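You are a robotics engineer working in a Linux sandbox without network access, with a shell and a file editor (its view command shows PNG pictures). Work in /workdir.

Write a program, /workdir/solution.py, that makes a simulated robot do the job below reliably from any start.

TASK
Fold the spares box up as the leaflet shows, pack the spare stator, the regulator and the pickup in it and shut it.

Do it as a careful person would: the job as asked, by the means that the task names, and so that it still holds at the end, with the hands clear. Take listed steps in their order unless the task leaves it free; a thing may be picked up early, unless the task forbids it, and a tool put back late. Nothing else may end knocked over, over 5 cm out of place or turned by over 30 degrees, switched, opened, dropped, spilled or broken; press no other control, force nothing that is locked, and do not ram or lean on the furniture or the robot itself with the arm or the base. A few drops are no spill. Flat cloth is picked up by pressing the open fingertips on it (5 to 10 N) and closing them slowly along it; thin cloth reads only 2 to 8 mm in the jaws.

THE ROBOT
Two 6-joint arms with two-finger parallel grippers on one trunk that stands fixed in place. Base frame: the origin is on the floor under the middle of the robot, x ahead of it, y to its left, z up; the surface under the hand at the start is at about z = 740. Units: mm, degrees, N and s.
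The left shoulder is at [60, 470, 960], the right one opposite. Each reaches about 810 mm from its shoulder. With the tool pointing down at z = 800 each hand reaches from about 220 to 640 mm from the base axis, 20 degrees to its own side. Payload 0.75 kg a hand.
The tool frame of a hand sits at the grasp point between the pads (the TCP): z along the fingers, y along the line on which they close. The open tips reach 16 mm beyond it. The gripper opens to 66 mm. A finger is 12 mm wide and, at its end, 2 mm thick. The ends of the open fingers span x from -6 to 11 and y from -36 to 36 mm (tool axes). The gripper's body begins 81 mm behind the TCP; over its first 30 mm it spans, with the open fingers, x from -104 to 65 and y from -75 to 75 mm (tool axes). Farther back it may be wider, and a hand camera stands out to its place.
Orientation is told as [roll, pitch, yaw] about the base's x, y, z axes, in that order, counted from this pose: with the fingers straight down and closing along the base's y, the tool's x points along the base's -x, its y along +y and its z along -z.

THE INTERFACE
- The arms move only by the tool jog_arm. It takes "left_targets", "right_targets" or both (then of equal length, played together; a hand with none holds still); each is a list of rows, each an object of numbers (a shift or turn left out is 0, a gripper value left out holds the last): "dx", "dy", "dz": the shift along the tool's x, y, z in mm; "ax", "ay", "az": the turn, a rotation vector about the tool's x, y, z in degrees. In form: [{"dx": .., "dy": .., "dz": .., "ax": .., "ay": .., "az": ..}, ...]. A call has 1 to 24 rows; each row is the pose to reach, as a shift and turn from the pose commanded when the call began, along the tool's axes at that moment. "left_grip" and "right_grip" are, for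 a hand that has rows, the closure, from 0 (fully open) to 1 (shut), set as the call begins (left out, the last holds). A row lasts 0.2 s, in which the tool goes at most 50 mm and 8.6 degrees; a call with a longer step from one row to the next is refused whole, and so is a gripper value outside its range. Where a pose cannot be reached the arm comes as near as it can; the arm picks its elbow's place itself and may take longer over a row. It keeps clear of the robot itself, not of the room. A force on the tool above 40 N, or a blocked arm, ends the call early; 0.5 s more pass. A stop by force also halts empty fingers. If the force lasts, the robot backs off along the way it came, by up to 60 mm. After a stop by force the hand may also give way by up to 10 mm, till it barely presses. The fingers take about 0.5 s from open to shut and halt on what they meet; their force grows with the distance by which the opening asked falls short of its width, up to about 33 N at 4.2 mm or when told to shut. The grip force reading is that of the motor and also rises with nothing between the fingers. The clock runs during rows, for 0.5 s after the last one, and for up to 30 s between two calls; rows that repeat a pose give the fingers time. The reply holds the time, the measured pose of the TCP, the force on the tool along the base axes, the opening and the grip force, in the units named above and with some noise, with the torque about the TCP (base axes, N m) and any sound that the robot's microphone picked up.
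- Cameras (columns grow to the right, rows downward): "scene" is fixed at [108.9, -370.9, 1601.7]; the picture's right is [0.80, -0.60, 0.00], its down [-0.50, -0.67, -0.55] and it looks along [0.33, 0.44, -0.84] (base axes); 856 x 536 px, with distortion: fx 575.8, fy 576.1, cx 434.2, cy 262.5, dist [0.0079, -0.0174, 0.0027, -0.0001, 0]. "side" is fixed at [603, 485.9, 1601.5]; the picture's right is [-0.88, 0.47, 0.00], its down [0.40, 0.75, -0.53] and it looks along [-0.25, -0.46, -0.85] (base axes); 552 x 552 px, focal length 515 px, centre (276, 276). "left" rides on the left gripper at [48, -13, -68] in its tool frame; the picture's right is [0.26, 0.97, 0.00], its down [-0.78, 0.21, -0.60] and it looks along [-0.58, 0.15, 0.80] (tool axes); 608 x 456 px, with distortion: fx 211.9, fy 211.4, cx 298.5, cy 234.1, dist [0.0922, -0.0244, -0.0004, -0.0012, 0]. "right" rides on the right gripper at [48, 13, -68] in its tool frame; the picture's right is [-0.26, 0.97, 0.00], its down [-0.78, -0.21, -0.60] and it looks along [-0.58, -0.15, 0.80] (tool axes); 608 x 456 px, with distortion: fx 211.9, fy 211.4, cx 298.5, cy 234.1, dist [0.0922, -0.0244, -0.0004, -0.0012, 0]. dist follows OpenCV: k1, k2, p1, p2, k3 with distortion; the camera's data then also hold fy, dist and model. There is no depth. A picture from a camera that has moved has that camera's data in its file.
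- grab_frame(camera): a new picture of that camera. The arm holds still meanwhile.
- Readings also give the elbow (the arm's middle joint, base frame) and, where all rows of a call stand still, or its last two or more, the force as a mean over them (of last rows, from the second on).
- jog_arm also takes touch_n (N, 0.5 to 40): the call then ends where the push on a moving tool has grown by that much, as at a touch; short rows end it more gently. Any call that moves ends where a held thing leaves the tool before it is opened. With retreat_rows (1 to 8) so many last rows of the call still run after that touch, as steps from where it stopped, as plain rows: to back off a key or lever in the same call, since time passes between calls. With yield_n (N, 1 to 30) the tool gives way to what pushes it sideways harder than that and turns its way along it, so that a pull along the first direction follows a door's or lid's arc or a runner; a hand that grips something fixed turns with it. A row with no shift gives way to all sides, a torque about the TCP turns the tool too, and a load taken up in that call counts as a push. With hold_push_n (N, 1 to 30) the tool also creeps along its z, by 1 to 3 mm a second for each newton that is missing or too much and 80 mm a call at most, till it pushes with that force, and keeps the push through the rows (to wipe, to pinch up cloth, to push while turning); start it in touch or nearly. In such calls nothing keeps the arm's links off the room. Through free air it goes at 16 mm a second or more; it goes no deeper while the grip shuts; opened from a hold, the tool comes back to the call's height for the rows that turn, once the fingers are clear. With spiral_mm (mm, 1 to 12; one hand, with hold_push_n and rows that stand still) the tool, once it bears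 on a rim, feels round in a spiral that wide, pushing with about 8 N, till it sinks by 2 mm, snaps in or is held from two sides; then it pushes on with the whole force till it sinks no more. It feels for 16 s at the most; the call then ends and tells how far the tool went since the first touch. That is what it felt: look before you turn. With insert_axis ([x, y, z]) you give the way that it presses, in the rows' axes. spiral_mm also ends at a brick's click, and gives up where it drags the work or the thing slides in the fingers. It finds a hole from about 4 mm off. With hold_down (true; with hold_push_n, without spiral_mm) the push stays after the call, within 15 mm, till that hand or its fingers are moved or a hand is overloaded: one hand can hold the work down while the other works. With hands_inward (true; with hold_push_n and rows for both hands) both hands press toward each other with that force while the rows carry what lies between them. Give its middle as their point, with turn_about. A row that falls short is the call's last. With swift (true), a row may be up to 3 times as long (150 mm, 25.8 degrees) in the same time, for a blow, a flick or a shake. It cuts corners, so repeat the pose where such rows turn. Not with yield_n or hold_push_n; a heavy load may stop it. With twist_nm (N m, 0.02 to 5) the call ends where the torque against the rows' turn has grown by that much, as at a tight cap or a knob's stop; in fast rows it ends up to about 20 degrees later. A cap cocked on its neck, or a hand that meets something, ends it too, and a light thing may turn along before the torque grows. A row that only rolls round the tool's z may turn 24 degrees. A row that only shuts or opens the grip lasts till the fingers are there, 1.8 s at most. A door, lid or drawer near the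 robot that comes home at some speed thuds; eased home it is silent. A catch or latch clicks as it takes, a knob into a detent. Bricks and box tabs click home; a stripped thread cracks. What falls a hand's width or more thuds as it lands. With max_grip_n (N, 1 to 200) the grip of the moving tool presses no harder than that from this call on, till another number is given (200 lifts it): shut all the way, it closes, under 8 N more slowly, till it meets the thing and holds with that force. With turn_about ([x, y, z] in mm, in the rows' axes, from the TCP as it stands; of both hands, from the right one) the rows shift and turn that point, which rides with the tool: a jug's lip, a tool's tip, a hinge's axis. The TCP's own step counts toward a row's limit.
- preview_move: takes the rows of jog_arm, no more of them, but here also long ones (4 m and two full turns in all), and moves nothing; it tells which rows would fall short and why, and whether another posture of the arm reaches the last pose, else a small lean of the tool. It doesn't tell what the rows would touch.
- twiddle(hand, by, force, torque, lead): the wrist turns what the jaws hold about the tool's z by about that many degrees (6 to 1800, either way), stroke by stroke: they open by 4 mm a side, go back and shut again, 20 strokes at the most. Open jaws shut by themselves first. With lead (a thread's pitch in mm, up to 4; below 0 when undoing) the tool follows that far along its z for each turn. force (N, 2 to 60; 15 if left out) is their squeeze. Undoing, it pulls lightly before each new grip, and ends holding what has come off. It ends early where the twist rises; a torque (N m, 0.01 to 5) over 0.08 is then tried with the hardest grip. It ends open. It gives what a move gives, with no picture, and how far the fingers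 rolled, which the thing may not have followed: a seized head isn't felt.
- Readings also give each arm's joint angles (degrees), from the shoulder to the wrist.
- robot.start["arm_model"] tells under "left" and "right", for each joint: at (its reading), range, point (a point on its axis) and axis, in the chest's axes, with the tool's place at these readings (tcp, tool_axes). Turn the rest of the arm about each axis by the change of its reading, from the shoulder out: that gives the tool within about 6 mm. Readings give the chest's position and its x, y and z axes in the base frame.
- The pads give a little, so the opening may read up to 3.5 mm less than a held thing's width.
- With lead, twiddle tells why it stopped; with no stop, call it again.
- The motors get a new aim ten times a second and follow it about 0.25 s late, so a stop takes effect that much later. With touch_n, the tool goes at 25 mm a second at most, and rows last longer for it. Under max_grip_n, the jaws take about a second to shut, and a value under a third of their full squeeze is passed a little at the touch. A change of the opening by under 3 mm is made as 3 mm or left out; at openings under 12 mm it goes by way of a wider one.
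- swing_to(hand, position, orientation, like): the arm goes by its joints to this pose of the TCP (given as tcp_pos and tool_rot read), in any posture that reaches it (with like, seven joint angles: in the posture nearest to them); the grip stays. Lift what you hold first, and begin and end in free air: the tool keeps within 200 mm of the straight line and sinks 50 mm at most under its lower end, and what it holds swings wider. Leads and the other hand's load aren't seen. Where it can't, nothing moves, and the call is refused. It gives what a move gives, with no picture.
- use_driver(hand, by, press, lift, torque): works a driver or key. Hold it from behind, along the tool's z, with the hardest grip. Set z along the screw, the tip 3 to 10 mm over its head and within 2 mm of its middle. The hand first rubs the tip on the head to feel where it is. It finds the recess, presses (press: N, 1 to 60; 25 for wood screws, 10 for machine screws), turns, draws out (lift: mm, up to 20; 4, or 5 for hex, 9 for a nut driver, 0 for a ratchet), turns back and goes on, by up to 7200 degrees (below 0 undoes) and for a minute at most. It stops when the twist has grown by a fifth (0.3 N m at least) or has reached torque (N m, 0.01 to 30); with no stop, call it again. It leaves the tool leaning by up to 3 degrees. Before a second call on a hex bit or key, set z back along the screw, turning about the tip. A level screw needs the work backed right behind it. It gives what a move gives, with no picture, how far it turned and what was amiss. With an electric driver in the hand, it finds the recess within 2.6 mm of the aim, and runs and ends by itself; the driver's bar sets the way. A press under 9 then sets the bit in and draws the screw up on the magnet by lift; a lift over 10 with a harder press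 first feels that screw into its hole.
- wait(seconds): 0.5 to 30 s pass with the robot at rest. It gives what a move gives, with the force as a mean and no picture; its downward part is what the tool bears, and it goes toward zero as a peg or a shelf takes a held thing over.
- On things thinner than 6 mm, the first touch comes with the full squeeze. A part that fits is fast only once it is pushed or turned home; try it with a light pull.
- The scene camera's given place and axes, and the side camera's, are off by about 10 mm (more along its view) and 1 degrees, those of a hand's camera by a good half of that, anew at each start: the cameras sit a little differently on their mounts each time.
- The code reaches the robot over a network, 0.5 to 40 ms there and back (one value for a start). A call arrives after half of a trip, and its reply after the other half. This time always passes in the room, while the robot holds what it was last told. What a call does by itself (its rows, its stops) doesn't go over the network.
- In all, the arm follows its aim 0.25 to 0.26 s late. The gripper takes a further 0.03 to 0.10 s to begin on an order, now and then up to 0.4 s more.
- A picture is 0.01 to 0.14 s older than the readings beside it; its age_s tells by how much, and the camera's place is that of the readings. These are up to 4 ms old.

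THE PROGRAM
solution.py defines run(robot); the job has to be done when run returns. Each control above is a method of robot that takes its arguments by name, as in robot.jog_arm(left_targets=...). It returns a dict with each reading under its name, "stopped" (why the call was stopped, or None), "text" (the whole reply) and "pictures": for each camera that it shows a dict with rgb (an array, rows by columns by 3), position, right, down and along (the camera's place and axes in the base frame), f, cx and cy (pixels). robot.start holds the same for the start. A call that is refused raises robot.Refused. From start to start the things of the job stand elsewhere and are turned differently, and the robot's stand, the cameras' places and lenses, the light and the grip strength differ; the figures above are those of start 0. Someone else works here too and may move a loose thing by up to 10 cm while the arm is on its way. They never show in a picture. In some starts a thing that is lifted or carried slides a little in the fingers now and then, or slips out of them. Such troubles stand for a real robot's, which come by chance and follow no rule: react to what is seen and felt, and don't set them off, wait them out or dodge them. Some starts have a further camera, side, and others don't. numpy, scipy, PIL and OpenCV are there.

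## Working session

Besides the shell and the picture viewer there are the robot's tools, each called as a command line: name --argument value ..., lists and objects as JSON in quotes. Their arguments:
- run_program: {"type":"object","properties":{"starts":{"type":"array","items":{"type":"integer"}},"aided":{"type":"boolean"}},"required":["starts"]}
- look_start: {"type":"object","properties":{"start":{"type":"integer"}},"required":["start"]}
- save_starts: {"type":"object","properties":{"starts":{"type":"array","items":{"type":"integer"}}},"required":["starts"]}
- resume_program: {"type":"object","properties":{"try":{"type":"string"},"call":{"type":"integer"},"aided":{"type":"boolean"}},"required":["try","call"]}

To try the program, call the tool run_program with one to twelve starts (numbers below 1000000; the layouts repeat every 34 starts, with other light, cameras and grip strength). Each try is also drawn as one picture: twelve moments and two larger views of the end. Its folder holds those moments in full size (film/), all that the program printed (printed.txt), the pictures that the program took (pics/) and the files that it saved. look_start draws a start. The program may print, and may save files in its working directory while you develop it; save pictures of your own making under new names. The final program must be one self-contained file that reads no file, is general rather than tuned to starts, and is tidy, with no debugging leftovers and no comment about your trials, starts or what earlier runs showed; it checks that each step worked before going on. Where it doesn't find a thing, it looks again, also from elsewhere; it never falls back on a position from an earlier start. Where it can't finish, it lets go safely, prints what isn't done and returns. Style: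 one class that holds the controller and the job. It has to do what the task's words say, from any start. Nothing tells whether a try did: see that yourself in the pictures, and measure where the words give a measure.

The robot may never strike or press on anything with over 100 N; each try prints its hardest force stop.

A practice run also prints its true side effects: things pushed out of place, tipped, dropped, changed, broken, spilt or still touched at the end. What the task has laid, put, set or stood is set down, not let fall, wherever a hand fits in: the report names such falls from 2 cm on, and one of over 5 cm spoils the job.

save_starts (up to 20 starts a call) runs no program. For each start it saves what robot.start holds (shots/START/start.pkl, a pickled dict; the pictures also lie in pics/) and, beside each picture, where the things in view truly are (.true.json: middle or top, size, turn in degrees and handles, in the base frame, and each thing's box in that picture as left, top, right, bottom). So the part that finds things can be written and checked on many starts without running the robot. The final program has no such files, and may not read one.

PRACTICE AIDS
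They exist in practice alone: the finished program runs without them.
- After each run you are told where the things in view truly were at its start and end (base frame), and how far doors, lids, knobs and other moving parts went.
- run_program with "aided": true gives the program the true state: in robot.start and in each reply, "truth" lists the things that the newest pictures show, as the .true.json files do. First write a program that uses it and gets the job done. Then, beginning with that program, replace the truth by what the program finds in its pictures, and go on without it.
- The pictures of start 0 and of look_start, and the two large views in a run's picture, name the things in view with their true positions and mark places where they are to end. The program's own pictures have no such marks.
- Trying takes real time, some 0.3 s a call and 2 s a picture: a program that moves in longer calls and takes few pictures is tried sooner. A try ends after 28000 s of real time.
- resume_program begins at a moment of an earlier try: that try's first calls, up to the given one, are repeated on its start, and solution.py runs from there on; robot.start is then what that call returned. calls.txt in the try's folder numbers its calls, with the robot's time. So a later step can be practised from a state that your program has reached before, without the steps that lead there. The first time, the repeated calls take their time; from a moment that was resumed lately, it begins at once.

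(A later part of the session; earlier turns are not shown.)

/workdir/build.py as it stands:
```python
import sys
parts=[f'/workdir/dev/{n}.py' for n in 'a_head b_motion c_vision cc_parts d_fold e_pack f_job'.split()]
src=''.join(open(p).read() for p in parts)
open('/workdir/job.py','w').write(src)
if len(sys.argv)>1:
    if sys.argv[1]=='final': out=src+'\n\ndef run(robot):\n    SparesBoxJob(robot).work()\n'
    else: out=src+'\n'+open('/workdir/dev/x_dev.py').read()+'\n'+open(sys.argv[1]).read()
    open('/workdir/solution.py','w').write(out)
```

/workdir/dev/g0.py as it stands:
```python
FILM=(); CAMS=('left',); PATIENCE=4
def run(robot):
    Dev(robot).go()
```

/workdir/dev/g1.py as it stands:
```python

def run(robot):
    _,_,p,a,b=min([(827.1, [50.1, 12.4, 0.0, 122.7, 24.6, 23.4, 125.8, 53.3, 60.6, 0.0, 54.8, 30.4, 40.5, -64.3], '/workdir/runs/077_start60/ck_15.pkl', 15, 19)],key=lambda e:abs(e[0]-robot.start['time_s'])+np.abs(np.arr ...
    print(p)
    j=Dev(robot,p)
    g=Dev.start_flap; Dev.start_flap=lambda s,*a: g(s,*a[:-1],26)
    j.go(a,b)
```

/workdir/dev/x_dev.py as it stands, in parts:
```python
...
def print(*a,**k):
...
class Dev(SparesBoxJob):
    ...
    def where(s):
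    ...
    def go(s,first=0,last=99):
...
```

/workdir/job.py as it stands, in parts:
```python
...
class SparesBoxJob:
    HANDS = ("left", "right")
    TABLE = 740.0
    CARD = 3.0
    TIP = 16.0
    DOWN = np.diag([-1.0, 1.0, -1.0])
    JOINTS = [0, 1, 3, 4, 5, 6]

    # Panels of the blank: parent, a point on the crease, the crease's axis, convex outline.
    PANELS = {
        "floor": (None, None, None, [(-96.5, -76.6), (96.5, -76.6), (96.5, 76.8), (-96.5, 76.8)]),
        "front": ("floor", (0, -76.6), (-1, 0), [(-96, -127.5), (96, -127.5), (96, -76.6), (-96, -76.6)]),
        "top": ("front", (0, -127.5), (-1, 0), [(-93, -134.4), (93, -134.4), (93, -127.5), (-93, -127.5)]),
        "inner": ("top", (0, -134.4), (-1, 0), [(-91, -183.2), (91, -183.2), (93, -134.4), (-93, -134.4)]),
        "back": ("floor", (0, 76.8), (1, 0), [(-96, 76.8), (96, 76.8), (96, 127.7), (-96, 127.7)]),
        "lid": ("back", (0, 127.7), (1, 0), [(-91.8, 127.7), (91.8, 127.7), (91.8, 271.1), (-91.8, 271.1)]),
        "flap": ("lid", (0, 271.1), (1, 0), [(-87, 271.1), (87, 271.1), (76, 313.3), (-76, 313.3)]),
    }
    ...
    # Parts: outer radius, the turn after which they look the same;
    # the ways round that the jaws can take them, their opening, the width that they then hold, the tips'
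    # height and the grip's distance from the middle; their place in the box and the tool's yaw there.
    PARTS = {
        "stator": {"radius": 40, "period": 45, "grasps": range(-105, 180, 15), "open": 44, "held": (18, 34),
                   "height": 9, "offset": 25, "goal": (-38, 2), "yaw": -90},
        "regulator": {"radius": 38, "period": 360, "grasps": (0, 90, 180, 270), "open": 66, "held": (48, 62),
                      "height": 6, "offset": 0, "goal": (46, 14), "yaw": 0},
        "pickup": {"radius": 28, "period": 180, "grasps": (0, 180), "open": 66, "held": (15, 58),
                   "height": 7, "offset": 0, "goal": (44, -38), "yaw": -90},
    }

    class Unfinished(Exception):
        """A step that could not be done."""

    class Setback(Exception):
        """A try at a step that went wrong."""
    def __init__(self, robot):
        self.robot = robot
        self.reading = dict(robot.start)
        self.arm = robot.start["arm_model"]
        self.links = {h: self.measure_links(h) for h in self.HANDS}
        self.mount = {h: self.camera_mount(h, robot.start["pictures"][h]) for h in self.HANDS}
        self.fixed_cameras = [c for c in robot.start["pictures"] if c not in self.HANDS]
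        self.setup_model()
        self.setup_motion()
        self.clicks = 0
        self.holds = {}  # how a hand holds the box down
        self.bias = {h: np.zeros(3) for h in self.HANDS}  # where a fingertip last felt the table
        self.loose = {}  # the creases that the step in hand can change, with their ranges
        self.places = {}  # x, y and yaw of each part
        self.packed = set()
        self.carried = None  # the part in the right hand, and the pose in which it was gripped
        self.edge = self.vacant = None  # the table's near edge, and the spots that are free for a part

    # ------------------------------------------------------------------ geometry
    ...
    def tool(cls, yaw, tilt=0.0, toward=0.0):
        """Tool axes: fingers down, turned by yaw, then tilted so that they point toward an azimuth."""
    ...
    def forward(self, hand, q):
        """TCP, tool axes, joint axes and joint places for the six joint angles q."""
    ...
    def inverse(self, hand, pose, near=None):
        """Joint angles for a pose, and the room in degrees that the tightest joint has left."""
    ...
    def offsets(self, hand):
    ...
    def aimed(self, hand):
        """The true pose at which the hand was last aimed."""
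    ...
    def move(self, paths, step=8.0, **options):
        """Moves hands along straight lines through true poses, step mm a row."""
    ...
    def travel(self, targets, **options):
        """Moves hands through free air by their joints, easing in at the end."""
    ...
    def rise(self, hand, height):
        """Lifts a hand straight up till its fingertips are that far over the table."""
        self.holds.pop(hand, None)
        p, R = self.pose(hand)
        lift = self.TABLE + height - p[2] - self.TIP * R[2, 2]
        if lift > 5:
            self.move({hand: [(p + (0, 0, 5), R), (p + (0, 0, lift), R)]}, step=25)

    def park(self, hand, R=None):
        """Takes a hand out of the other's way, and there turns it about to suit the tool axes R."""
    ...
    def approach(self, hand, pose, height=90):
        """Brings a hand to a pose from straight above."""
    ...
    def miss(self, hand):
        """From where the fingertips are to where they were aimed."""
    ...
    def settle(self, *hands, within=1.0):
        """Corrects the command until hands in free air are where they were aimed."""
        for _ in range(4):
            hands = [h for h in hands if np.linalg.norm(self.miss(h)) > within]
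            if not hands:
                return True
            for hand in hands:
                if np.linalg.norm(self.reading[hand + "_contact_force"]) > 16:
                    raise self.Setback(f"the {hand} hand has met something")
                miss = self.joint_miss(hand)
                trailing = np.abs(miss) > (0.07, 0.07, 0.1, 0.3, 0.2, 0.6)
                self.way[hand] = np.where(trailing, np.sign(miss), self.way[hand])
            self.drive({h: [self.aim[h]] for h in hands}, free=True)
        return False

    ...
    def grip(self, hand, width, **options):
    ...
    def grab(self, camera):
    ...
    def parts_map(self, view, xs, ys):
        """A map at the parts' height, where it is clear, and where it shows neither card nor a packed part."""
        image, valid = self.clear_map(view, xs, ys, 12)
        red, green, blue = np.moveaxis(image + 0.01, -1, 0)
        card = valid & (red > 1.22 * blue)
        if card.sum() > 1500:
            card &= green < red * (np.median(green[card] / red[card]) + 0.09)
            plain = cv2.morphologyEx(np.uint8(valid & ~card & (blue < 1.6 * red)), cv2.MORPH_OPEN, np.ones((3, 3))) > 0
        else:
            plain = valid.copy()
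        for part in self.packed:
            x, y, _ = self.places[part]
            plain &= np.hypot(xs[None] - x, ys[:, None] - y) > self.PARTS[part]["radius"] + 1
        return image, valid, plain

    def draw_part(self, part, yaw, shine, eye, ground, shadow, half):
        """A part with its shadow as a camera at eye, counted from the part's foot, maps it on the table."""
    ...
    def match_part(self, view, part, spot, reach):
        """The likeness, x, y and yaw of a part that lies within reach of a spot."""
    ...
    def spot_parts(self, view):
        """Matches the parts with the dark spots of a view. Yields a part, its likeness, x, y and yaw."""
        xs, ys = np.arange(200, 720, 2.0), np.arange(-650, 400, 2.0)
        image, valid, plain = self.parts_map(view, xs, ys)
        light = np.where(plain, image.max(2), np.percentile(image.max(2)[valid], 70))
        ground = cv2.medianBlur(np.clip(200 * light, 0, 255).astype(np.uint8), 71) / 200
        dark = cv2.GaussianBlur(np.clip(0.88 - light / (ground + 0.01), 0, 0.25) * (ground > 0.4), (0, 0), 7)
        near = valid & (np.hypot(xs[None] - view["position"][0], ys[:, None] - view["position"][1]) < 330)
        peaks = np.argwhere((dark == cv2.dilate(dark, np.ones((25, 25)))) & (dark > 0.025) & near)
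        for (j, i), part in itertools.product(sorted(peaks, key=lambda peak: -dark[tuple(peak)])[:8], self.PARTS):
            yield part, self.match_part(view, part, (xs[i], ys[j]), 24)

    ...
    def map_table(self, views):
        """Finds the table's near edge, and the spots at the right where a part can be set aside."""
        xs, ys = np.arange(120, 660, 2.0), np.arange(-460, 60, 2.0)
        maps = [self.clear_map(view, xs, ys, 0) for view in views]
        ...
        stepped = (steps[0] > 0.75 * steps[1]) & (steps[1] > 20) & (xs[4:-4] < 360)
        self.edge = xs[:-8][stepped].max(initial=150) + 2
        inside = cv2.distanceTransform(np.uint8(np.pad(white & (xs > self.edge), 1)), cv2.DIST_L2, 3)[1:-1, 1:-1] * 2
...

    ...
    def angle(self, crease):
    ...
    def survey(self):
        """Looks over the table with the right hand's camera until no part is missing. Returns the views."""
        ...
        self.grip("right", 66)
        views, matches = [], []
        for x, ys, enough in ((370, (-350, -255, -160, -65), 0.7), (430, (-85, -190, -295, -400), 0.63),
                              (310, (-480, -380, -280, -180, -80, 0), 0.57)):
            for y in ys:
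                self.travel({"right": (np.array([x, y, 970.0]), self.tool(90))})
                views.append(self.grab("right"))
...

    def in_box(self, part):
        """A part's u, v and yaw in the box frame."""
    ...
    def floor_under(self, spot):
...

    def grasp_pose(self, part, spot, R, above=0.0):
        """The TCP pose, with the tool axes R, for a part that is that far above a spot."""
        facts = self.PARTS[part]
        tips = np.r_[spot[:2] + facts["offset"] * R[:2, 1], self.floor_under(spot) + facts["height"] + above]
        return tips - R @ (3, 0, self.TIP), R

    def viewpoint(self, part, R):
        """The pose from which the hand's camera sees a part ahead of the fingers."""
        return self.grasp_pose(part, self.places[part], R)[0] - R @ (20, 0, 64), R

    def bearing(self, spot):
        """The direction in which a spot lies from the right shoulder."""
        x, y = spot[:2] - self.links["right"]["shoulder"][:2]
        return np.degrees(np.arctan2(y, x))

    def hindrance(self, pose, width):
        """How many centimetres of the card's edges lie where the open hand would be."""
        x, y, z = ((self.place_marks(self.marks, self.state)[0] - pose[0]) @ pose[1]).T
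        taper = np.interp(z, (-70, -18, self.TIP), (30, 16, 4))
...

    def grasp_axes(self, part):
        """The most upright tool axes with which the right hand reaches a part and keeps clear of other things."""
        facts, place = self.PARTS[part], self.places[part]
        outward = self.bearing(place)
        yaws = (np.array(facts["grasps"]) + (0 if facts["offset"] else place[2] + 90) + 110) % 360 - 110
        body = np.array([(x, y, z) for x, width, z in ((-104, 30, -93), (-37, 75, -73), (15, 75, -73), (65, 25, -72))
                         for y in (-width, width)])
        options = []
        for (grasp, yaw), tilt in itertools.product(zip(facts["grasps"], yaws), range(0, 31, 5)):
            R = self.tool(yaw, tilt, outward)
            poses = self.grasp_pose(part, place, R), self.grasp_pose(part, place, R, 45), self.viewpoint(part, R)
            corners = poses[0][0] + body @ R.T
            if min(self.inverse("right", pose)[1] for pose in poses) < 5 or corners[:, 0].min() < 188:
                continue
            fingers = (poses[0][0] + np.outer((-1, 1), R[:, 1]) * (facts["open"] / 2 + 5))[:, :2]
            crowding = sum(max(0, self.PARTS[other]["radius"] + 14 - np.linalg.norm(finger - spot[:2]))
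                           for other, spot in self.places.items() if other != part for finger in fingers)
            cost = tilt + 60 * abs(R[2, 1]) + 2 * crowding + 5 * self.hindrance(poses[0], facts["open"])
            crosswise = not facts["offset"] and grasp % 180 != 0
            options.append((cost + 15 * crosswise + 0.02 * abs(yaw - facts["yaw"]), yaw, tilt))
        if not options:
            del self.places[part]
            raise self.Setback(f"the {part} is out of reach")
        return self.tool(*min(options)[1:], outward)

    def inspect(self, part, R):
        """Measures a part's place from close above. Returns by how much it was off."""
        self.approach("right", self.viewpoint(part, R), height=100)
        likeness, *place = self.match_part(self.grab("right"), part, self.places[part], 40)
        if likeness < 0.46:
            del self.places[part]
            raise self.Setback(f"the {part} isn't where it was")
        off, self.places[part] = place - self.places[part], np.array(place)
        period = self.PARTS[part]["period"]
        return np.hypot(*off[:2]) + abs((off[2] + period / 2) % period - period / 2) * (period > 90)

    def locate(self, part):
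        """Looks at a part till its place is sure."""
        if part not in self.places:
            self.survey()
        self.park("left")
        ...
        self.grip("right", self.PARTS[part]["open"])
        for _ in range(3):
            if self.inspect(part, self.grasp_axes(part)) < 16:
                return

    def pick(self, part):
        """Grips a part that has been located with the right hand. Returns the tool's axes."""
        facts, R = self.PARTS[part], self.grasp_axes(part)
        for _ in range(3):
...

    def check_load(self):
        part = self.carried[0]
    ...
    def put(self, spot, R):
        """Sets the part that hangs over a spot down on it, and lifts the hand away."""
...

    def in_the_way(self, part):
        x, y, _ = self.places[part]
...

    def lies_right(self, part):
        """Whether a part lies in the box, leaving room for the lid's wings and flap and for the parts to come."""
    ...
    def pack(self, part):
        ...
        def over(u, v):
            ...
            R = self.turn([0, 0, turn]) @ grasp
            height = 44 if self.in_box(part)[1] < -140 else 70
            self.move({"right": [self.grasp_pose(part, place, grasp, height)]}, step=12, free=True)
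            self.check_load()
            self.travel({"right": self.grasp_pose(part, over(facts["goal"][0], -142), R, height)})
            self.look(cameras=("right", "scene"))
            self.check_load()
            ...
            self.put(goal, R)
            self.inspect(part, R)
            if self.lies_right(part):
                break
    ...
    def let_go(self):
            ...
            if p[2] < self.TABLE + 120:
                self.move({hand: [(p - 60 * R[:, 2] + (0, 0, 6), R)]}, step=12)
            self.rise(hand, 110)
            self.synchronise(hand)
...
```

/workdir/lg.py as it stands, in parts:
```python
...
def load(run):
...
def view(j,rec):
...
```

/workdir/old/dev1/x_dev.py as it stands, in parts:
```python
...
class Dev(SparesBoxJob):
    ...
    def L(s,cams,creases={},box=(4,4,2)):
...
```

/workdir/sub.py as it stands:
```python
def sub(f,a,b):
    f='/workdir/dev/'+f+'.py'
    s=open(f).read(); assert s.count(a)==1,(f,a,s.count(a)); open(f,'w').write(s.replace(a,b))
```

```bash
cd /workdir && grep -h " edge " runs/*/trace.txt runs/*/*/trace.txt 2>/dev/null | awk '{print $3}' | sort -n | uniq -c | tr '\n' ';'; ls runs | tail -5; cat rm.sh sm.sh tr.sh
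```

```text
      1 194.0;      2 196.0;      3 198.0;      4 200.0;     19 202.0;     12 204.0;      2 206.0;      1 208.0;      3 210.0;      2 232.0;      5 234.0;     10 236.0;      8 238.0;      2 240.0;      2 242.0;      3 244.0;      1 246.0;      2 282.0;      2 284.0;      2 288.0;      1 290.0;088_start261
088_start265
088_start267
088_start271
088_start273
#!/bin/bash
# rm.sh "RUN:first:last ..." [globals] [extra] : one resume program for several moments
python3 - "$1" "${2:-}" "${3:-pass}" <<'P'
import sys,pickle
L=[]
for w in sys.argv[1].split():
    r,a,b=w.split(':'); p=f'/workdir/runs/{r}/ck_{a}.pkl'; d=pickle.load(open(p,'rb'))
    L.append((d['job']['reading']['time_s'],d['job']['reading']['left_joint angles']+d['job']['reading']['right_joint angles'],p,int(a),int(b))); print(r,d['n'])
open('dev/g1.py','w').write(f'''{sys.argv[2]}
def run(robot):
    _,_,p,a,b=min({L!r},key=lambda e:abs(e[0]-robot.start['time_s'])+np.abs(np.array(e[1])-(list(robot.start['left_joint angles'])+list(robot.start['right_joint angles']))).sum())
    print(p)
    j=Dev(robot,p)
    {sys.argv[3]}
    j.go(a,b)
''')
P
python3 build.py dev/g1.py
#!/bin/bash
# sm.sh RUNPREFIX : one summary line a run, plus troubles
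for d in runs/$1*; do echo "$d $(grep -c . $d/calls.txt) calls; $(grep 'L shut' $d/trace.txt 2>/dev/null | tail -1 | grep -o 'back=.*')"; grep -E "Trying|GAVE|Not done|Error" $d/printed.txt | cut -c1-140 | sed 's/^/     /'; grep -E '^[0-9]+ +! ' $d/trace.txt 2>/dev/null | grep -E "': (-[0-9]+|0)" | sed -E 's/ +/ /g' | cut -c1-120 | head -4; done
#!/bin/bash
# tr.sh RUN [step] : without step only the looks and warnings
f=$( [ -d runs/$1 ] && echo runs/$1 || ls -d runs/$1*|tail -1)/trace.txt
if [ -z "$2" ]; then grep -vE '^[0-9]+    [a-z_]+:' $f; else awk -v k=$2 '$2=="====="{p=($3==k)} p' $f; fi | sed -E 's/<(attempt|go):[0-9]+//; s/ +/ /g; s/\[ /[/g; s/\.0\b//g; s/\. / /g; s/\.\]/]/g' | cut -c1-${W:-170}
```

```bash
cd /workdir && cat dev/c_vision.py | sed -n 1,140p
```

```text
    # ------------------------------------------------------------------ model and pictures

    def setup_model(self):
        """The estimated state: each arm's and camera's errors, the box's pose and its creases."""
        spreads = {h: [1.2, 1.2, 1.2, 2.5, 2.5, 2.5, 6, 6, 6, 0.5, 0.5, 0.5] for h in self.HANDS}
        spreads.update({c: [12, 12, 12, 0.9, 0.9, 0.9] for c in self.fixed_cameras})
        spreads["box"] = [30, 30, 0.05, 0.02, 0.02, 8]
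        spreads["creases"] = [0.05] * len(self.CREASES)
        ends = np.cumsum([len(s) for s in spreads.values()])
        self.slot = {k: np.arange(e - len(s), e) for (k, s), e in zip(spreads.items(), ends)}
        self.slot.update(zip(self.CREASES, self.slot["creases"]), place=self.slot["box"][[0, 1, 5]])
        self.state = np.zeros(ends[-1])
        self.cov = np.diag(np.concatenate(list(spreads.values())) ** 2)
        self.state[self.slot["box"][2]] = self.TABLE
        self.casts = {}  # how warm or cool each camera shows the table in its first picture
        self.faces, marks = {}, []
        for index, (name, panel) in enumerate(self.PANELS.items()):
            corners = np.array(panel[3], float)
            faces = [(0, 0, 1, self.CARD), (0, 0, -1, 0)]
            for a, b in zip(corners, np.roll(corners, -1, 0)):
                length = np.linalg.norm(b - a)
                t = (b - a) / length
                faces.append((t[1], -t[0], 0, t[1] * a[0] - t[0] * a[1]))
                if length > 9:
                    for s in np.linspace(3, length - 3, max(2, int(length / 5))):
                        marks += [(index, *(a + t * s), z, *t, 0) for z in (0, self.CARD)]
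            self.faces[name] = np.array(faces, float)
        self.marks = np.array(marks)

    def box_frame(self, state=None):
        box = (self.state if state is None else state)[self.slot["box"]]
        return box[:3].copy(), self.turn([0, 0, box[5]]) @ self.turn([box[3], box[4], 0])

    def panel_frames(self, state=None):
        """For each panel the shift and turn from the flat blank's coordinates to the base frame."""
        state = self.state if state is None else state
        frames = {"floor": self.box_frame(state)}
        for name in self.CREASES:
            parent, point, axis, _ = self.PANELS[name]
            p, R = frames[parent]
            fold = self.turn(np.r_[axis, 0] * state[self.slot[name]])
            point = np.r_[point, self.CARD / 2]
            frames[name] = p + R @ (point - fold @ point), R @ fold
        return frames

    def place_marks(self, marks, state):
        frames = list(self.panel_frames(state).values())
        index = marks[:, 0].astype(int)
        p, R = np.array([f[0] for f in frames])[index], np.array([f[1] for f in frames])[index]
        return p + np.einsum("nij,nj->ni", R, marks[:, 1:4]), np.einsum("nij,nj->ni", R, marks[:, 4:7])

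    def camera_mount(self, hand, picture):
        R = self.read_pose(hand)[1]
        axes = np.array([picture["right"], picture["down"], picture["along"]]).T
        return np.array([47.5, -12.7 if hand == "left" else 12.7, -68.0]), R.T @ axes

    @staticmethod
    def white_point(rgb, spread):
        """The colour of the brightest pixels among those that are grey within a spread."""
        light = rgb.mean(1)
        pale = np.ptp(rgb, axis=1) <= spread * (light + 1)
        if not pale.any():
            return np.full(3, light.max())
        return np.median(rgb[pale & (light >= np.percentile(light[pale], 80))], axis=0) + 1

    def prepare(self, camera, picture):
        """Adds to a picture the arm's posture and the channels in which the card stands out."""
        view = dict(picture, camera=camera)
        view["axes"] = np.array([picture["right"], picture["down"], picture["along"]], float).T
        if camera in self.HANDS:
            view["q"], view["width"] = self.joints(camera), self.reading[camera + "_width"]
        rgb = cv2.GaussianBlur(picture["rgb"].astype(np.float32), (0, 0), 0.7)
        exposed = rgb[::2, ::2][rgb[::2, ::2].mean(2) < 250]
        if camera not in self.casts:
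            red, _, blue = self.white_point(exposed, 0.42)
            self.casts[camera] = np.array([2 * red, red + blue, 2 * blue]) / (red + blue)
        white = self.white_point(exposed / self.casts[camera], 0.22) * self.casts[camera]
        white *= max(1, 0.8 * np.percentile(rgb.mean(2), 98) / white.mean())
        view["colour"] = rgb = np.minimum(rgb / white, max(1, 255 / white.max()))
        view["light"] = rgb.mean(2)
        view["warm"] = warm = (rgb[..., 0] - rgb[..., 2]) / (rgb.sum(2) + 0.12)
        view["kind"] = np.select([(warm > 0.08) & (view["light"] > 0.1), warm < -0.1,
                                  (np.abs(warm) < 0.06) & (view["light"] > 0.42)], [1, -1, 0], 2).astype(np.int8)
        return view

    def grab(self, camera):
        return self.prepare(camera, self.robot.grab_frame(camera=camera)["pictures"][camera])

    def camera_pose(self, view, state=None, jitter=np.zeros(6)):
        """Where the camera of a view truly was."""
        errors = (self.state if state is None else state)[self.slot[view["camera"]]]
        if view["camera"] not in self.HANDS:
            return view["position"] + errors[:3], self.turn(errors[3:]) @ view["axes"]
        shift, axes = self.mount[view["camera"]]
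        R = view["axes"] @ axes.T
        p, R = self.corrected(view["camera"], (view["position"] - R @ shift, R), view["q"], errors[:6])
        R = self.turn(jitter[3:]) @ R
        return p + jitter[:3] + R @ (shift + errors[6:9]), R @ self.turn(errors[9:]) @ axes

    @staticmethod
    def project(view, eye, points):
        c = (points - eye[0]) @ eye[1]
        depth = np.maximum(c[..., 2], 1e-3)
        x, y = c[..., 0] / depth, c[..., 1] / depth
        k1, k2, p1, p2, k3 = view.get("dist", np.zeros(5))
        r = np.minimum(x * x + y * y, 3.5)
        g = 1 + r * (k1 + r * (k2 + r * k3))
        return np.stack([view["f"] * (x * g + 2 * p1 * x * y + p2 * (r + 2 * x * x)) + view["cx"] - 0.5,
                         view.get("fy", view["f"]) * (y * g + p1 * (r + 2 * y * y) + 2 * p2 * x * y)
                         + view["cy"] - 0.5], -1)

    @staticmethod
    def rays(view, eye, pixels):
        K = np.array([[view["f"], 0, view["cx"] - 0.5], [0, view.get("fy", view["f"]), view["cy"] - 0.5], [0, 0, 1]])
        flat = cv2.undistortPoints(np.asarray(pixels, float).reshape(-1, 1, 2), K,
                                   np.asarray(view.get("dist", np.zeros(5)), float))[:, 0]
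        return np.c_[flat, np.ones(len(flat))] @ eye[1].T

    @staticmethod
    def sample(image, pixels, outside=0.0):
        return map_coordinates(image, [pixels[..., 1], pixels[..., 0]], order=1, cval=outside)

    def cast(self, frames, origin, rays):
        """What each ray meets first: 1 for plain card, -1 for its blue outside, 0 for nothing; and how far off."""
        label, nearest = np.zeros(len(rays)), np.full(len(rays), np.inf)
        for name, (p, R) in frames.items():
            faces = self.faces[name]
            normals = faces[:, :3] @ R.T
            slope = rays @ normals.T + 1e-12
            t = (faces[:, 3] - normals @ (origin - p)) / slope
            entry = np.where(slope < 0, t, -np.inf)
            near = entry.max(1)
            hit = (near < np.where(slope > 0, t, np.inf).min(1)) & (near > 0) & (near < nearest)
            nearest[hit] = near[hit]
            label[hit] = np.where(entry[hit].argmax(1) == 1, -1, 1)
        return label, nearest

    def find_edges(self, view, state, jitter, reach):
        """Matches the model's visible colour edges to the picture, searching up to reach mm to both sides."""
        eye = self.camera_pose(view, state, jitter)
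```

```bash
cd /workdir && cp -r dev old/dev_088 && cat > /tmp/ed1.py <<'EOF'
from sub import sub
# head
sub('a_head','''"pickup": {"radius": 28, "period": 180, "grasps": (0, 180), "open": 66, "held": (15, 58),''',
 '''"pickup": {"radius": 28, "period": 180, "grasps": (0, 90, 180, 270), "open": 66, "held": (15, 58),''')
sub('a_head','''        self.edge = self.vacant = None  # the table's near edge, and the spots that are free for a part
''','''        self.surveys = 0
        self.edge = 150.0  # the table's near edge lies no nearer than this
        self.vacant = None  # the spots that are free for a part
''')
sub('a_head','''    JOINTS = [0, 1, 3, 4, 5, 6]
''','''    JOINTS = [0, 1, 3, 4, 5, 6]
    HAND_CORNERS = np.array([(x, side * y, z) for side in (-1, 1) for x, y, z in (
        (-104, 30, -93), (-60, 30, -93), (-37, 75, -73), (15, 75, -73), (65, 25, -72), (-30, 69, -45), (20, 69, -45))])
''')
# motion
sub('b_motion','''        """Lifts a hand straight up till its fingertips are that far over the table."""''',
 '''        """Lifts a hand till its fingertips are that far over the table: straight up, where the arm reaches."""''')
sub('b_motion','''            self.move({hand: [(p + (0, 0, 5), R), (p + (0, 0, lift), R)]}, step=25)
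''','''            inward = (self.links[hand]["shoulder"] - p) * (1, 1, 0)
            top = max(((p + (0, 0, lift) + share * inward, R) for share in (0, 0.03, 0.06, -0.1)),
                      key=lambda pose: min(self.inverse(hand, pose)[1], 0.5))
            self.move({hand: [(p + (0, 0, 5), R), top]}, step=25)
''')
# parts
sub('cc_parts','''"""A map at the parts' height, where it is clear, and where it shows neither card nor a packed part."""''',
 '''"""A map at the parts' height, where it is clear, and where it shows the table or a loose part."""''')
sub('cc_parts','''        return image, valid, plain

    def draw_part''','''        return image, valid, plain & (xs > self.edge + 4)

    def draw_part''')
sub('cc_parts','''"""Matches the parts with the dark spots of a view. Yields a part, its likeness, x, y and yaw."""''',
 '''"""Matches the parts with a view's dark or patterned spots. Yields a part, its likeness, x, y and yaw."""''')
sub('cc_parts','''        dark = cv2.GaussianBlur(np.clip(0.88 - light / (ground + 0.01), 0, 0.25) * (ground > 0.4), (0, 0), 7)
''','''        dark = np.clip(0.88 - light / (ground + 0.01), 0, 0.25)
        contrast = cv2.morphologyEx(light, cv2.MORPH_GRADIENT, np.ones((3, 3))) / (ground + 0.01)
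        pattern = np.clip(contrast - 0.1, 0, 0.25) * cv2.erode(np.uint8(plain), np.ones((5, 5)))
        marked = cv2.GaussianBlur((dark + pattern) / 2 * (ground > 0.4), (0, 0), 7)
''')
sub('cc_parts','''        peaks = np.argwhere((dark == cv2.dilate(dark, np.ones((25, 25)))) & (dark > 0.025) & near)
        for (j, i), part in itertools.product(sorted(peaks, key=lambda peak: -dark[tuple(peak)])[:8], self.PARTS):
            yield part, self.match_part(view, part, (xs[i], ys[j]), 24)''','''        peaks = np.argwhere((marked == cv2.dilate(marked, np.ones((25, 25)))) & (marked > 0.025) & near)
        for (j, i), part in itertools.product(sorted(peaks, key=lambda peak: -marked[tuple(peak)])[:8], self.PARTS):
            yield part, self.match_part(view, part, (xs[i], ys[j]), 30)''')
sub('cc_parts','''self.edge = xs[:-8][stepped].max(initial=150) + 2''','''self.edge = xs[:-8][stepped].max(initial=self.edge) + 2''')
# survey
sub('e_pack','''        views, matches = [], []
        for x, ys''','''        views, matches, phase = [], [], self.surveys % 3 * 33
        self.surveys += 1
        for x, ys''')
sub('e_pack','''(np.array([x, y, 970.0]), self.tool(90))''','''(np.array([x, y - phase, 970.0]), self.tool(90))''')
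s=open('dev/e_pack.py').read()
a=s.index('    def grasp_pose('); b=s.index('    def bearing(')
s=s[:a]+'''    def grasp_pose(self, part, spot, R, above=0.0):
        """The TCP pose, with the tool axes R, for a part that is that far above a spot."""
        facts = self.PARTS[part]
        height = self.floor_under(spot) + facts["height"] + 6 * abs(R[2, 0]) + above
        return np.r_[spot[:2] + facts["offset"] * R[:2, 1], height] - R @ (3, 0, self.TIP), R

    def viewpoint(self, part, spot, R):
        """The pose from which the hand's camera sees a part on a spot ahead of the fingers."""
        return self.grasp_pose(part, spot, R)[0] - R @ (20, 0, 64), R

    def reaches(self, part, spot, R):
        """Whether the right hand, with these axes, gets to a part on a spot, clear of the robot's stand."""
        poses = self.grasp_pose(part, spot, R), self.grasp_pose(part, spot, R, 70), self.viewpoint(part, spot, R)
        x, _, z = (poses[0][0] + self.HAND_CORNERS @ R.T).T
        return (np.all(z > np.where(x > 188, self.TABLE + 30, 858))
                and all(self.inverse("right", pose)[1] > 4 for pose in poses))

'''+s[b:]
a=s.index('    def grasp_axes('); b=s.index('    def check_load(')
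s=s[:a]+'''    def grasp_axes(self, part):
        """The most upright tool axes with which the right hand reaches a part and keeps clear of other things."""
        facts, place = self.PARTS[part], self.places[part]
        options = []
        for grasp, tilt in itertools.product(facts["grasps"], range(-40, 41, 5)):
            yaw = (grasp + (0 if facts["offset"] else place[2] + 90) + 110) % 360 - 110
            R = self.tool(yaw, tilt, yaw)
            if self.reaches(part, place, R):
                pose = self.grasp_pose(part, place, R)
                fingers = (pose[0] + np.outer((-1, 1), R[:, 1]) * (facts["open"] / 2 + 5))[:, :2]
                crowding = sum(max(0, self.PARTS[other]["radius"] + 14 - np.linalg.norm(finger - spot[:2]))
                               for other, spot in self.places.items() if other != part for finger in fingers)
                crosswise = not facts["offset"] and grasp % 180 != 0
                cost = abs(tilt) + 2 * crowding + 5 * self.hindrance(pose, facts["open"]) + 15 * crosswise
                options.append((cost + 0.02 * abs(yaw - facts["yaw"]), yaw, tilt, yaw))
        if not options:
            del self.places[part]
            raise self.Setback(f"the {part} is out of reach")
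        return self.tool(*min(options)[1:])

    def inspect(self, part, R):
        """Measures a part's place from close above. Returns by how much it was off; a part not seen is forgotten."""
        self.approach("right", self.viewpoint(part, self.places[part], R), height=100)
        before = self.places.pop(part)
        likeness, *place = self.match_part(self.grab("right"), part, before, 40)
        if likeness < 0.46:
            return np.inf
        self.places[part] = np.array(place)
        off, period = place - before, self.PARTS[part]["period"]
        return np.hypot(*off[:2]) + abs((off[2] + period / 2) % period - period / 2) * (period > 90)

    def locate(self, part):
        """Looks for a part, and at it, till its place is sure."""
        for _ in range(4):
            if part not in self.places:
                self.survey()
            self.park("left")
            self.rise("right", 50)
            R = self.grasp_axes(part)
            self.grip("right", self.PARTS[part]["open"])
            if self.inspect(part, R) < 16:
                return
        if part not in self.places:
            raise self.Setback(f"the {part} isn't where it was")

    def pick(self, part):
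        """Grips a part that has been located with the right hand. Returns the tool's axes."""
        facts, shift = self.PARTS[part], np.zeros(3)
        for _ in range(4):
            R, place = self.grasp_axes(part), self.places[part] + shift
            self.approach("right", self.grasp_pose(part, place, R, 32))
            self.settle("right", within=1.5)
            self.move({"right": [self.grasp_pose(part, place, R)]}, step=6)
            if self.miss("right")[2] > -9:
                break
            # A finger has come down on the part. Unless the part has moved, the torque tells which way to go.
            side = np.sign(np.cross(R[:, 1], (0, 0, 1)) @ self.reading["right_torque"])
            self.move({"right": [self.grasp_pose(part, place, R, 32)]}, step=12)
            self.locate(part)
            moved = np.linalg.norm((self.places[part] + shift - place)[:2]) > 6
            shift[:2] = 0 if moved else shift[:2] + 6 * side * R[:2, 1]
        else:
            raise self.Setback(f"the fingers don't get round the {part}")
        self.grip("right", 0)
        if not facts["held"][0] < self.reading["right_width"] < facts["held"][1]:
            raise self.Setback(f"the jaws missed the {part}")
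        self.carried, self.places[part] = (part, place, R), place
        return R

'''+s[b:]
a=s.index('    def in_the_way('); b=s.index('    def lies_right(')
s=s[:a]+'''    def lift_part(self):
        """Lifts the gripped part clear of what is round it. Returns the height."""
        part, place, R = self.carried
        height = 70 if self.angle("front") > 45 and self.in_box(part)[1] > -140 else 42
        self.move({"right": [self.grasp_pose(part, place, R, height)]}, step=12, free=True)
        self.check_load()
        return height

    def carry_aside(self):
        """Carries the gripped part to a free spot at the right, where the folding has no need of the table."""
        part, place, grasp = self.carried
        others = np.array([spot[:2] for other, spot in self.places.items() if other != part] + [(0, 0)])
        room = np.linalg.norm(self.vacant[:, None] - others, axis=2).min(1)
        cost = np.linalg.norm(self.vacant - place[:2], axis=1) + 2 * np.abs(self.vacant[:, 1] + 265)
        for spot in self.vacant[np.argsort(cost + 30 * np.maximum(0, 108 - room))]:
            turn = self.bearing(spot) - self.bearing(place)
            spot, R = np.r_[spot, place[2] + turn], self.turn([0, 0, turn]) @ grasp
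            if self.reaches(part, spot, R):
                self.move({"right": [self.grasp_pose(part, spot, R, self.lift_part())]}, step=14, free=True)
                self.put(spot, R)
                return
        raise self.Setback(f"there is no spot for the {part}")

    def set_aside(self, part):
        """Moves a part that lies in the way of the folding, or at the end of the arm's reach."""
        if part not in self.places:
            self.survey()
        x, y, _ = self.places[part]
        upright = np.array([x, y, self.TABLE + 100]), self.tool(0)
        if y + self.PARTS[part]["radius"] > -192 or self.inverse("right", upright)[1] < 3:
            self.locate(part)
            self.pick(part)
            self.carry_aside()

'''+s[b:]
open('dev/e_pack.py','w').write(s)
sub('e_pack','''        for _ in range(3):
            self.locate(part)
            if self.lies_right(part):
                break
            grasp = self.pick(part)
            place = self.places[part]
''','''        for _ in range(4):
            self.locate(part)
            if self.lies_right(part):
                break
            grasp = self.pick(part)
            place = self.places[part]
            crosswise = part == "pickup" and abs(self.turn([0, 0, place[2]])[:, 0] @ grasp[:, 1]) < 0.7
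            if crosswise or abs(grasp[2, 0]) > 0.2:
                # So held, it would not go into the box.
                self.carry_aside()
                continue
''')
sub('e_pack','''            height = 44 if self.in_box(part)[1] < -140 else 70
            self.move({"right": [self.grasp_pose(part, place, grasp, height)]}, step=12, free=True)
            self.check_load()
            self.travel({"right": self.grasp_pose(part, over(facts["goal"][0], -142), R, height)})
''','''            self.travel({"right": self.grasp_pose(part, over(facts["goal"][0], -142), R, self.lift_part() + 2)})
''')
sub('e_pack','''            self.inspect(part, R)
            if self.lies_right(part):''','''            if self.inspect(part, R) < np.inf and self.lies_right(part):''')
sub('f_job','''                self.move({hand: [(p - 60 * R[:, 2] + (0, 0, 6), R)]}, step=12)
''','''                with contextlib.suppress(self.Setback):
                    self.move({hand: [(p - 60 * R[:, 2] + (0, 0, 6), R)]}, step=12)
''')
EOF
PYTHONPATH=. python3 /tmp/ed1.py && python3 build.py && awk 'length>120' job.py; cat lg.py; python3 -c "
import pickle; L=pickle.load(open('layouts.pkl','rb')); print(type(L), L[0] if isinstance(L,list) else list(L.items())[0])"
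```

```text
import pickle,cv2,numpy as np,glob,sys,importlib
import job
np.set_printoptions(precision=2,suppress=True,linewidth=200)
def load(run):
    d=(glob.glob(f'/workdir/runs/{run}') or sorted(glob.glob(f'/workdir/runs/{run}*')))[-1]
    log,views,dd=pickle.load(open(d+'/log.pkl','rb'))
    j=job.SparesBoxJob.__new__(job.SparesBoxJob); j.__dict__.update(dd); j.casts=dd.get("casts",{})
    return j,log,views
def view(j,rec):
    n,w,state,cov,truth,widths=rec
    p=dict(w); p['rgb']=cv2.imdecode(w['rgb'],1); q=p.get('q')
    v=j.prepare(p['camera'],p)
    if q is not None: v['q']=q; v['width']=widths[p['camera']]
    j.state=state.copy(); j.cov=cov.copy()
    return v
def survey_views(j,views):
    return [r for r in views if r[1]['camera']=='right' and abs(r[1]['position'][2]-1038)<25 and abs(r[1]['right'][0])>.8]
<class 'dict'> (3, {'spares box': [406.0, 130.0, 35.0], 'stator': [509.0, -146.0, -3.0], 'regulator': [347.0, -235.0, -127.0], 'pickup': [326.0, -104.0, 15.0]})
```

```bash
cd /workdir && PYTHONPATH=. python3 -c "
from sub import sub
sub('e_pack','self.rise(\"right\", 50)','self.rise(\"right\", 65)')" && python3 build.py && cat > t53.py <<'EOF'
import pickle,numpy as np,job,time,collections,sys
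from lg import load
L=pickle.load(open('layouts.pkl','rb'))
d=pickle.load(open('runs/088_start249/ck_2.pkl','rb'))['job']
class M(job.SparesBoxJob):
    def __init__(s): s.__dict__.update(pickle.loads(pickle.dumps(d))); s.surveys=0; s.w=66; s.low=999
    def drive(s,courses,push=None,free=False,rest=0,**o):
        for h,c in courses.items():
            s.aim[h]=c[-1]
            for q in c:
                p,R=s.forward(h,q+s.offsets(h))[:2]; x,_,z=(p+s.HAND_CORNERS@R.T).T
                s.low=min(s.low,np.maximum(x-179,z-848).min())
    def pose(s,h): return s.aimed(h)
    def settle(s,*a,**k): return True
    def grip(s,h,w,**k):
        s.reading['right_width']=w if w else s.w
    def inspect(s,part,R):
        s.approach("right", s.viewpoint(part, s.places[part], R), height=100); return 0
rng=np.random.default_rng(int(sys.argv[1])); C=collections.Counter(); t0=time.time()
for n,l in L.items():
  for part in ('stator','regulator','pickup'):
    for k in range(2):
        j=M(); j.state[j.slot['place']]=(400,300,0)
        j.places={p:np.array(l[p],float) for p in j.PARTS}
        a=rng.uniform(0,7); r=rng.uniform(50,100)*k
        j.places[part]=j.places[part]+(r*np.cos(a),r*np.sin(a),rng.uniform(-20,20)*k)
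        if j.places[part][0]<228: j.places[part][0]=228
        P=j.places[part].copy(); j.w={'stator':25,'regulator':55,'pickup':22}[part]
        try:
            j.locate(part); R=j.pick(part); j.carry_aside(); j.rise('right',110); j.park('right')
            t=round(np.degrees(np.arcsin(R[2,0]))); C[k,part,abs(t)>10]+=1
            if j.low<5: print('low',n,part,P.round(),t,round(j.low))
        except j.Setback as e: print(n,k,part,P.round(),round(np.hypot(P[0]-60,P[1]+470)),e)
print(C,time.time()-t0)
j=M()
for x,ys in ((370, (-350, -255, -160, -65)), (430, (-85, -190, -295, -400)),(310, (-480, -380, -280, -180, -80, 0))):
    print([round(j.inverse('right',(np.array([x,y-ph,970.]),j.tool(90)))[1]) for y in ys for ph in (0,33,66)])
EOF
python3 t53.py 0
```

```text
19 1 stator [ 679. -104. -114.] 719 the stator is out of reach
Counter({(0, 'regulator', False): 34, (0, 'pickup', False): 34, (0, 'stator', False): 31, (1, 'regulator', False): 31, (1, 'pickup', False): 31, (1, 'stator', False): 27, (1, 'stator', True): 6, (0, 'stator', True): 3, (1, 'pickup', True): 3, (1, 'regulator', True): 3}) 49.60684299468994
[54, 54, 54, 52, 53, 54, 47, 49, 51, 23, 35, 45]
[12, 23, 33, 44, 47, 48, 50, 51, 52, 52, 52, 52]
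[52, 53, 54, 55, 53, 52, 54, 55, 55, 52, 53, 54, 45, 48, 50, 13, 26, 39]
```

```bash
cd /workdir && python3 build.py dev/g0.py
```

```text
(no output)
```

run_program --starts '[244,249,280,281,282,283,284,285,286,287,288,291]' --aided true

```text
start 244: the program ran to its end; ended at 1108 s after 797 calls; force stops 0; side effects: none; picture: runs/089_start244/film.png
truly, at the start (base frame, mm): spares box middle [326.0, 153.0, 741.0], turned -13.0 degrees; spare stator middle [498.0, -229.0, 753.0], turned 180.0 degrees; spares box inside top [327.0, 155.0, 743.0], turned -13.0 degrees; regulator middle [518.0, -107.0, 751.0], turned -11.0 degrees; pickup middle [288.0, -97.0, 750.0], turned -65.0 degrees; spares box back wall middle [349.0, 253.0, 741.0], turned to -0.0 degrees (shut 90.0, open 0.0); spares box right back ear middle [468.0, 226.0, 741.0], turned to 0.0 degrees (shut 90.0, open 0.0); spares box right side middle [446.0, 126.0, 741.0], turned to 0.0 degrees (shut 90.0, open 0.0); spares box inner wall middle [291.0, -2.0, 741.0], turned to -0.0 degrees (shut 90.0, open 0.0); spares box lid middle [371.0, 348.0, 741.0], turned to 0.0 degrees (shut 90.0, open 0.0); spares box right front ear middle [423.0, 26.0, 741.0], turned to -0.0 degrees (shut 90.0, open 0.0); spares box left back ear middle [230.0, 280.0, 741.0], turned to 0.0 degrees (shut 90.0, open 0.0); spares box wall top middle [297.0, 26.0, 741.0], turned to -0.0 degrees (shut 90.0, open 0.0); spares box right lid wing middle [480.0, 326.0, 741.0], turned to 0.0 degrees (shut 90.0, open 0.0); spares box left side middle [207.0, 181.0, 741.0], turned to 0.0 degrees (shut 90.0, open 0.0); spares box front wall middle [304.0, 54.0, 741.0], turned to -0.0 degrees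 (shut 90.0, open 0.0)
truly, at the end (base frame, mm): spares box middle [398.0, -87.0, 741.0], turned 1.0 degrees; spares box inside top [398.0, -85.0, 743.0], turned 1.0 degrees; spares box wall top middle [399.0, -161.0, 793.0], turned to 81.8 degrees (shut 90.0, open 0.0); spares box front wall middle [399.0, -164.0, 767.0], turned to 89.5 degrees (shut 90.0, open 0.0); spares box inner wall middle [399.0, -157.0, 768.0], turned to 97.3 degrees (shut 90.0, open 0.0); spares box lid flap middle [399.0, -152.0, 771.0], turned to 87.0 degrees (shut 90.0, open 0.0); spares box lid middle [398.0, -80.0, 792.0], turned to 92.7 degrees (shut 90.0, open 0.0); spares box left lid wing middle [305.0, -84.0, 773.0], turned to 89.0 degrees (shut 90.0, open 0.0); spares box left side middle [301.0, -88.0, 767.0], turned to 89.9 degrees (shut 90.0, open 0.0); spares box right lid wing middle [490.0, -82.0, 773.0], turned to 88.6 degrees (shut 90.0, open 0.0); spares box right side middle [494.0, -86.0, 767.0], turned to 89.6 degrees (shut 90.0, open 0.0); nozzle middle [410.0, -545.0, 764.0], turned 90.0 degrees; nozzle cap middle [326.0, -554.0, 757.0], turned 93.0 degrees; leaflet middle [663.0, 272.0, 873.0], turned -89.0 degrees; nozzle cap middle [260.0, -554.0, 757.0], turned 90.0 degrees; spares box back wall middle [397.0, -9.0, 767.0], turned to 87.5 degrees (shut 90.0, open 0.0)
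truly, parts that move: spares box back wall turns from 90 (shut) to 0 (open) degrees: -0 at the start, -4.9 to 90.5 on the way, 87.5 at the end; spares box right back ear turns from 90 (shut) to 0 (open) degrees: 0 at the start, -77.7 to 162.2 on the way, 89.4 at the end; spares box right side turns from 90 (shut) to 0 (open) degrees: 0 at the start, 0 to 161 on the way, 89.6 at the end; spares box inner wall turns from 90 (shut) to 0 (open) degrees: -0 at the start, -0 to 109.2 on the way, 97.3 at the end; spares box lid turns from 90 (shut) to 0 (open) degrees: 0 at the start, -0.3 to 92.9 on the way, 92.7 at the end; spares box right front ear turns from 90 (shut) to 0 (open) degrees: -0 at the start, -77.7 to 164 on the way, 89.6 at the end; spares box left back ear turns from 90 (shut) to 0 (open) degrees: 0 at the start, -78.9 to 163 on the way, 89.5 at the end; spares box wall top turns from 90 (shut) to 0 (open) degrees: -0 at the start, -0.7 to 98.5 on the way, 81.8 at the end
DONE 797

start 249: the program ran to its end; ended at 1084 s after 773 calls; force stops 1, the hardest at 40 N; side effects: none; picture: runs/089_start249/film.png
truly, at the start (base frame, mm): spares box middle [296.0, 103.0, 741.0], turned 24.0 degrees; spare stator middle [420.0, -254.0, 753.0], turned 58.0 degrees; spares box inside top [295.0, 105.0, 743.0], turned 24.0 degrees; regulator middle [300.0, -158.0, 751.0], turned -111.0 degrees; pickup middle [383.0, -144.0, 750.0], turned 157.0 degrees; spares box inner wall middle [361.0, -42.0, 741.0], turned to -0.0 degrees (shut 90.0, open 0.0); spares box wall top middle [349.0, -16.0, 741.0], turned to -0.0 degrees (shut 90.0, open 0.0); spares box front wall middle [337.0, 10.0, 741.0], turned to -0.0 degrees (shut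 90.0, open 0.0); spares box left side middle [184.0, 53.0, 741.0], turned to 0.0 degrees (shut 90.0, open 0.0); spares box left front ear middle [226.0, -40.0, 741.0], turned to -0.0 degrees (shut 90.0, open 0.0); spares box back wall middle [254.0, 197.0, 741.0], turned to -0.0 degrees (shut 90.0, open 0.0); spares box right side middle [407.0, 153.0, 741.0], turned to 0.0 degrees (shut 90.0, open 0.0); spares box right front ear middle [449.0, 60.0, 741.0], turned to -0.0 degrees (shut 90.0, open 0.0); spares box left back ear middle [143.0, 146.0, 741.0], turned to 0.0 degrees (shut 90.0, open 0.0); spares box right back ear middle [365.0, 246.0, 741.0], turned to 0.0 degrees (shut 90.0, open 0.0); spares box lid middle [214.0, 285.0, 741.0], turned to -0.0 degrees (shut 90.0, open 0.0)
truly, at the end (base frame, mm): spares box middle [391.0, -89.0, 741.0], turned 1.0 degrees; spares box inside top [391.0, -87.0, 743.0], turned 1.0 degrees; spares box wall top middle [391.0, -162.0, 793.0], turned to 80.4 degrees (shut 90.0, open 0.0); spares box front wall middle [391.0, -166.0, 767.0], turned to 89.5 degrees (shut 90.0, open 0.0); spares box inner wall middle [391.0, -158.0, 769.0], turned to 98.7 degrees (shut 90.0, open 0.0); spares box lid flap middle [391.0, -154.0, 771.0], turned to 87.2 degrees (shut 90.0, open 0.0); spares box lid middle [391.0, -82.0, 793.0], turned to 92.5 degrees (shut 90.0, open 0.0); spares box left lid wing middle [298.0, -86.0, 773.0], turned to 89.1 degrees (shut 90.0, open 0.0); spares box left side middle [294.0, -90.0, 767.0], turned to 89.8 degrees (shut 90.0, open 0.0); spares box right lid wing middle [483.0, -84.0, 773.0], turned to 89.4 degrees (shut 90.0, open 0.0); spares box right side middle [487.0, -88.0, 767.0], turned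 to 89.8 degrees (shut 90.0, open 0.0); leaflet middle [621.0, 140.0, 873.0], turned -89.0 degrees; spares box back wall middle [390.0, -11.0, 767.0], turned to 87.5 degrees (shut 90.0, open 0.0); nozzle middle [360.0, -645.0, 764.0], turned 90.0 degrees; primer bottle middle [445.0, -675.0, 785.0], turned -90.0 degrees; nozzle middle [360.0, -695.0, 764.0], turned 90.0 degrees
truly, parts that move: spares box inner wall turns from 90 (shut) to 0 (open) degrees: -0 at the start, -0 to 110.4 on the way, 98.7 at the end; spares box wall top turns from 90 (shut) to 0 (open) degrees: -0 at the start, -0.6 to 98.4 on the way, 80.4 at the end; spares box front wall turns from 90 (shut) to 0 (open) degrees: -0 at the start, -2.1 to 90.6 on the way, 89.5 at the end; spares box left side turns from 90 (shut) to 0 (open) degrees: 0 at the start, 0 to 161.4 on the way, 89.8 at the end; spares box left front ear turns from 90 (shut) to 0 (open) degrees: -0 at the start, -78.8 to 161.9 on the way, 89.6 at the end; spares box back wall turns from 90 (shut) to 0 (open) degrees: -0 at the start, -1.6 to 90.5 on the way, 87.5 at the end; spares box right side turns from 90 (shut) to 0 (open) degrees: 0 at the start, 0 to 161.4 on the way, 89.8 at the end; spares box right front ear turns from 90 (shut) to 0 (open) degrees: -0 at the start, -78.8 to 162.5 on the way, 89.6 at the end
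Trying to turn the ears in: stopped in row 3 (left hand): the force on the tool passed its limit at 40 N (the readings are from after the stop); the commanded pose is now the measured one.
DONE 773

start 280: the program ran to its end; ended at 1138 s after 787 calls; force stops 0; side effects: none; picture: runs/089_start280/film.png
truly, at the start (base frame, mm): spares box middle [368.0, 165.0, 741.0], turned 15.0 degrees; spare stator middle [314.0, -234.0, 753.0], turned 27.0 degrees; spares box inside top [367.0, 167.0, 743.0], turned 15.0 degrees; regulator middle [380.0, -119.0, 751.0], turned -2.0 degrees; pickup middle [293.0, -90.0, 750.0], turned 114.0 degrees; spares box front wall middle [394.0, 66.0, 741.0], turned to -0.0 degrees (shut 90.0, open 0.0); spares box wall top middle [401.0, 38.0, 741.0], turned to -0.0 degrees (shut 90.0, open 0.0); spares box left front ear middle [276.0, 35.0, 741.0], turned to -0.0 degrees (shut 90.0, open 0.0); spares box left side middle [250.0, 134.0, 741.0], turned to 0.0 degrees (shut 90.0, open 0.0); spares box inner wall middle [409.0, 11.0, 741.0], turned to -0.0 degrees (shut 90.0, open 0.0); spares box right front ear middle [512.0, 97.0, 741.0], turned to -0.0 degrees (shut 90.0, open 0.0); spares box back wall middle [342.0, 264.0, 741.0], turned to -0.0 degrees (shut 90.0, open 0.0); spares box right side middle [486.0, 196.0, 741.0], turned to 0.0 degrees (shut 90.0, open 0.0); spares box left back ear middle [224.0, 232.0, 741.0], turned to 0.0 degrees (shut 90.0, open 0.0); spares box right back ear middle [460.0, 294.0, 741.0], turned to 0.0 degrees (shut 90.0, open 0.0); spares box lid middle [317.0, 358.0, 741.0], turned to 0.0 degrees (shut 90.0, open 0.0)
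truly, at the end (base frame, mm): spares box middle [397.0, -88.0, 741.0], turned 0.0 degrees; spares box inside top [397.0, -87.0, 743.0], turned 0.0 degrees; spares box wall top middle [397.0, -162.0, 793.0], turned to 80.7 degrees (shut 90.0, open 0.0); spares box front wall middle [397.0, -165.0, 767.0], turned to 89.5 degrees (shut 90.0, open 0.0); spares box inner wall middle [397.0, -158.0, 769.0], turned to 98.4 degrees (shut 90.0, open 0.0); spares box lid flap middle [397.0, -154.0, 766.0], turned to 85.2 degrees (shut 90.0, open 0.0); spares box lid middle [397.0, -81.0, 790.0], turned to 94.6 degrees (shut 90.0, open 0.0); spares box left side middle [300.0, -89.0, 767.0], turned to 89.9 degrees (shut 90.0, open 0.0); spares box left lid wing middle [304.0, -85.0, 770.0], turned to 89.2 degrees (shut 90.0, open 0.0); spares box right lid wing middle [489.0, -83.0, 770.0], turned to 89.2 degrees (shut 90.0, open 0.0); spares box right side middle [493.0, -88.0, 767.0], turned to 89.8 degrees (shut 90.0, open 0.0); spares box back wall middle [396.0, -11.0, 767.0], turned to 87.7 degrees (shut 90.0, open 0.0); nozzle middle [410.0, -595.0, 764.0], turned 90.0 degrees; nozzle cap middle [326.0, -604.0, 757.0], turned 93.0 degrees; nozzle cap middle [260.0, -604.0, 757.0], turned 90.0 degrees; primer bottle middle [495.0, -625.0, 785.0], turned -90.0 degrees
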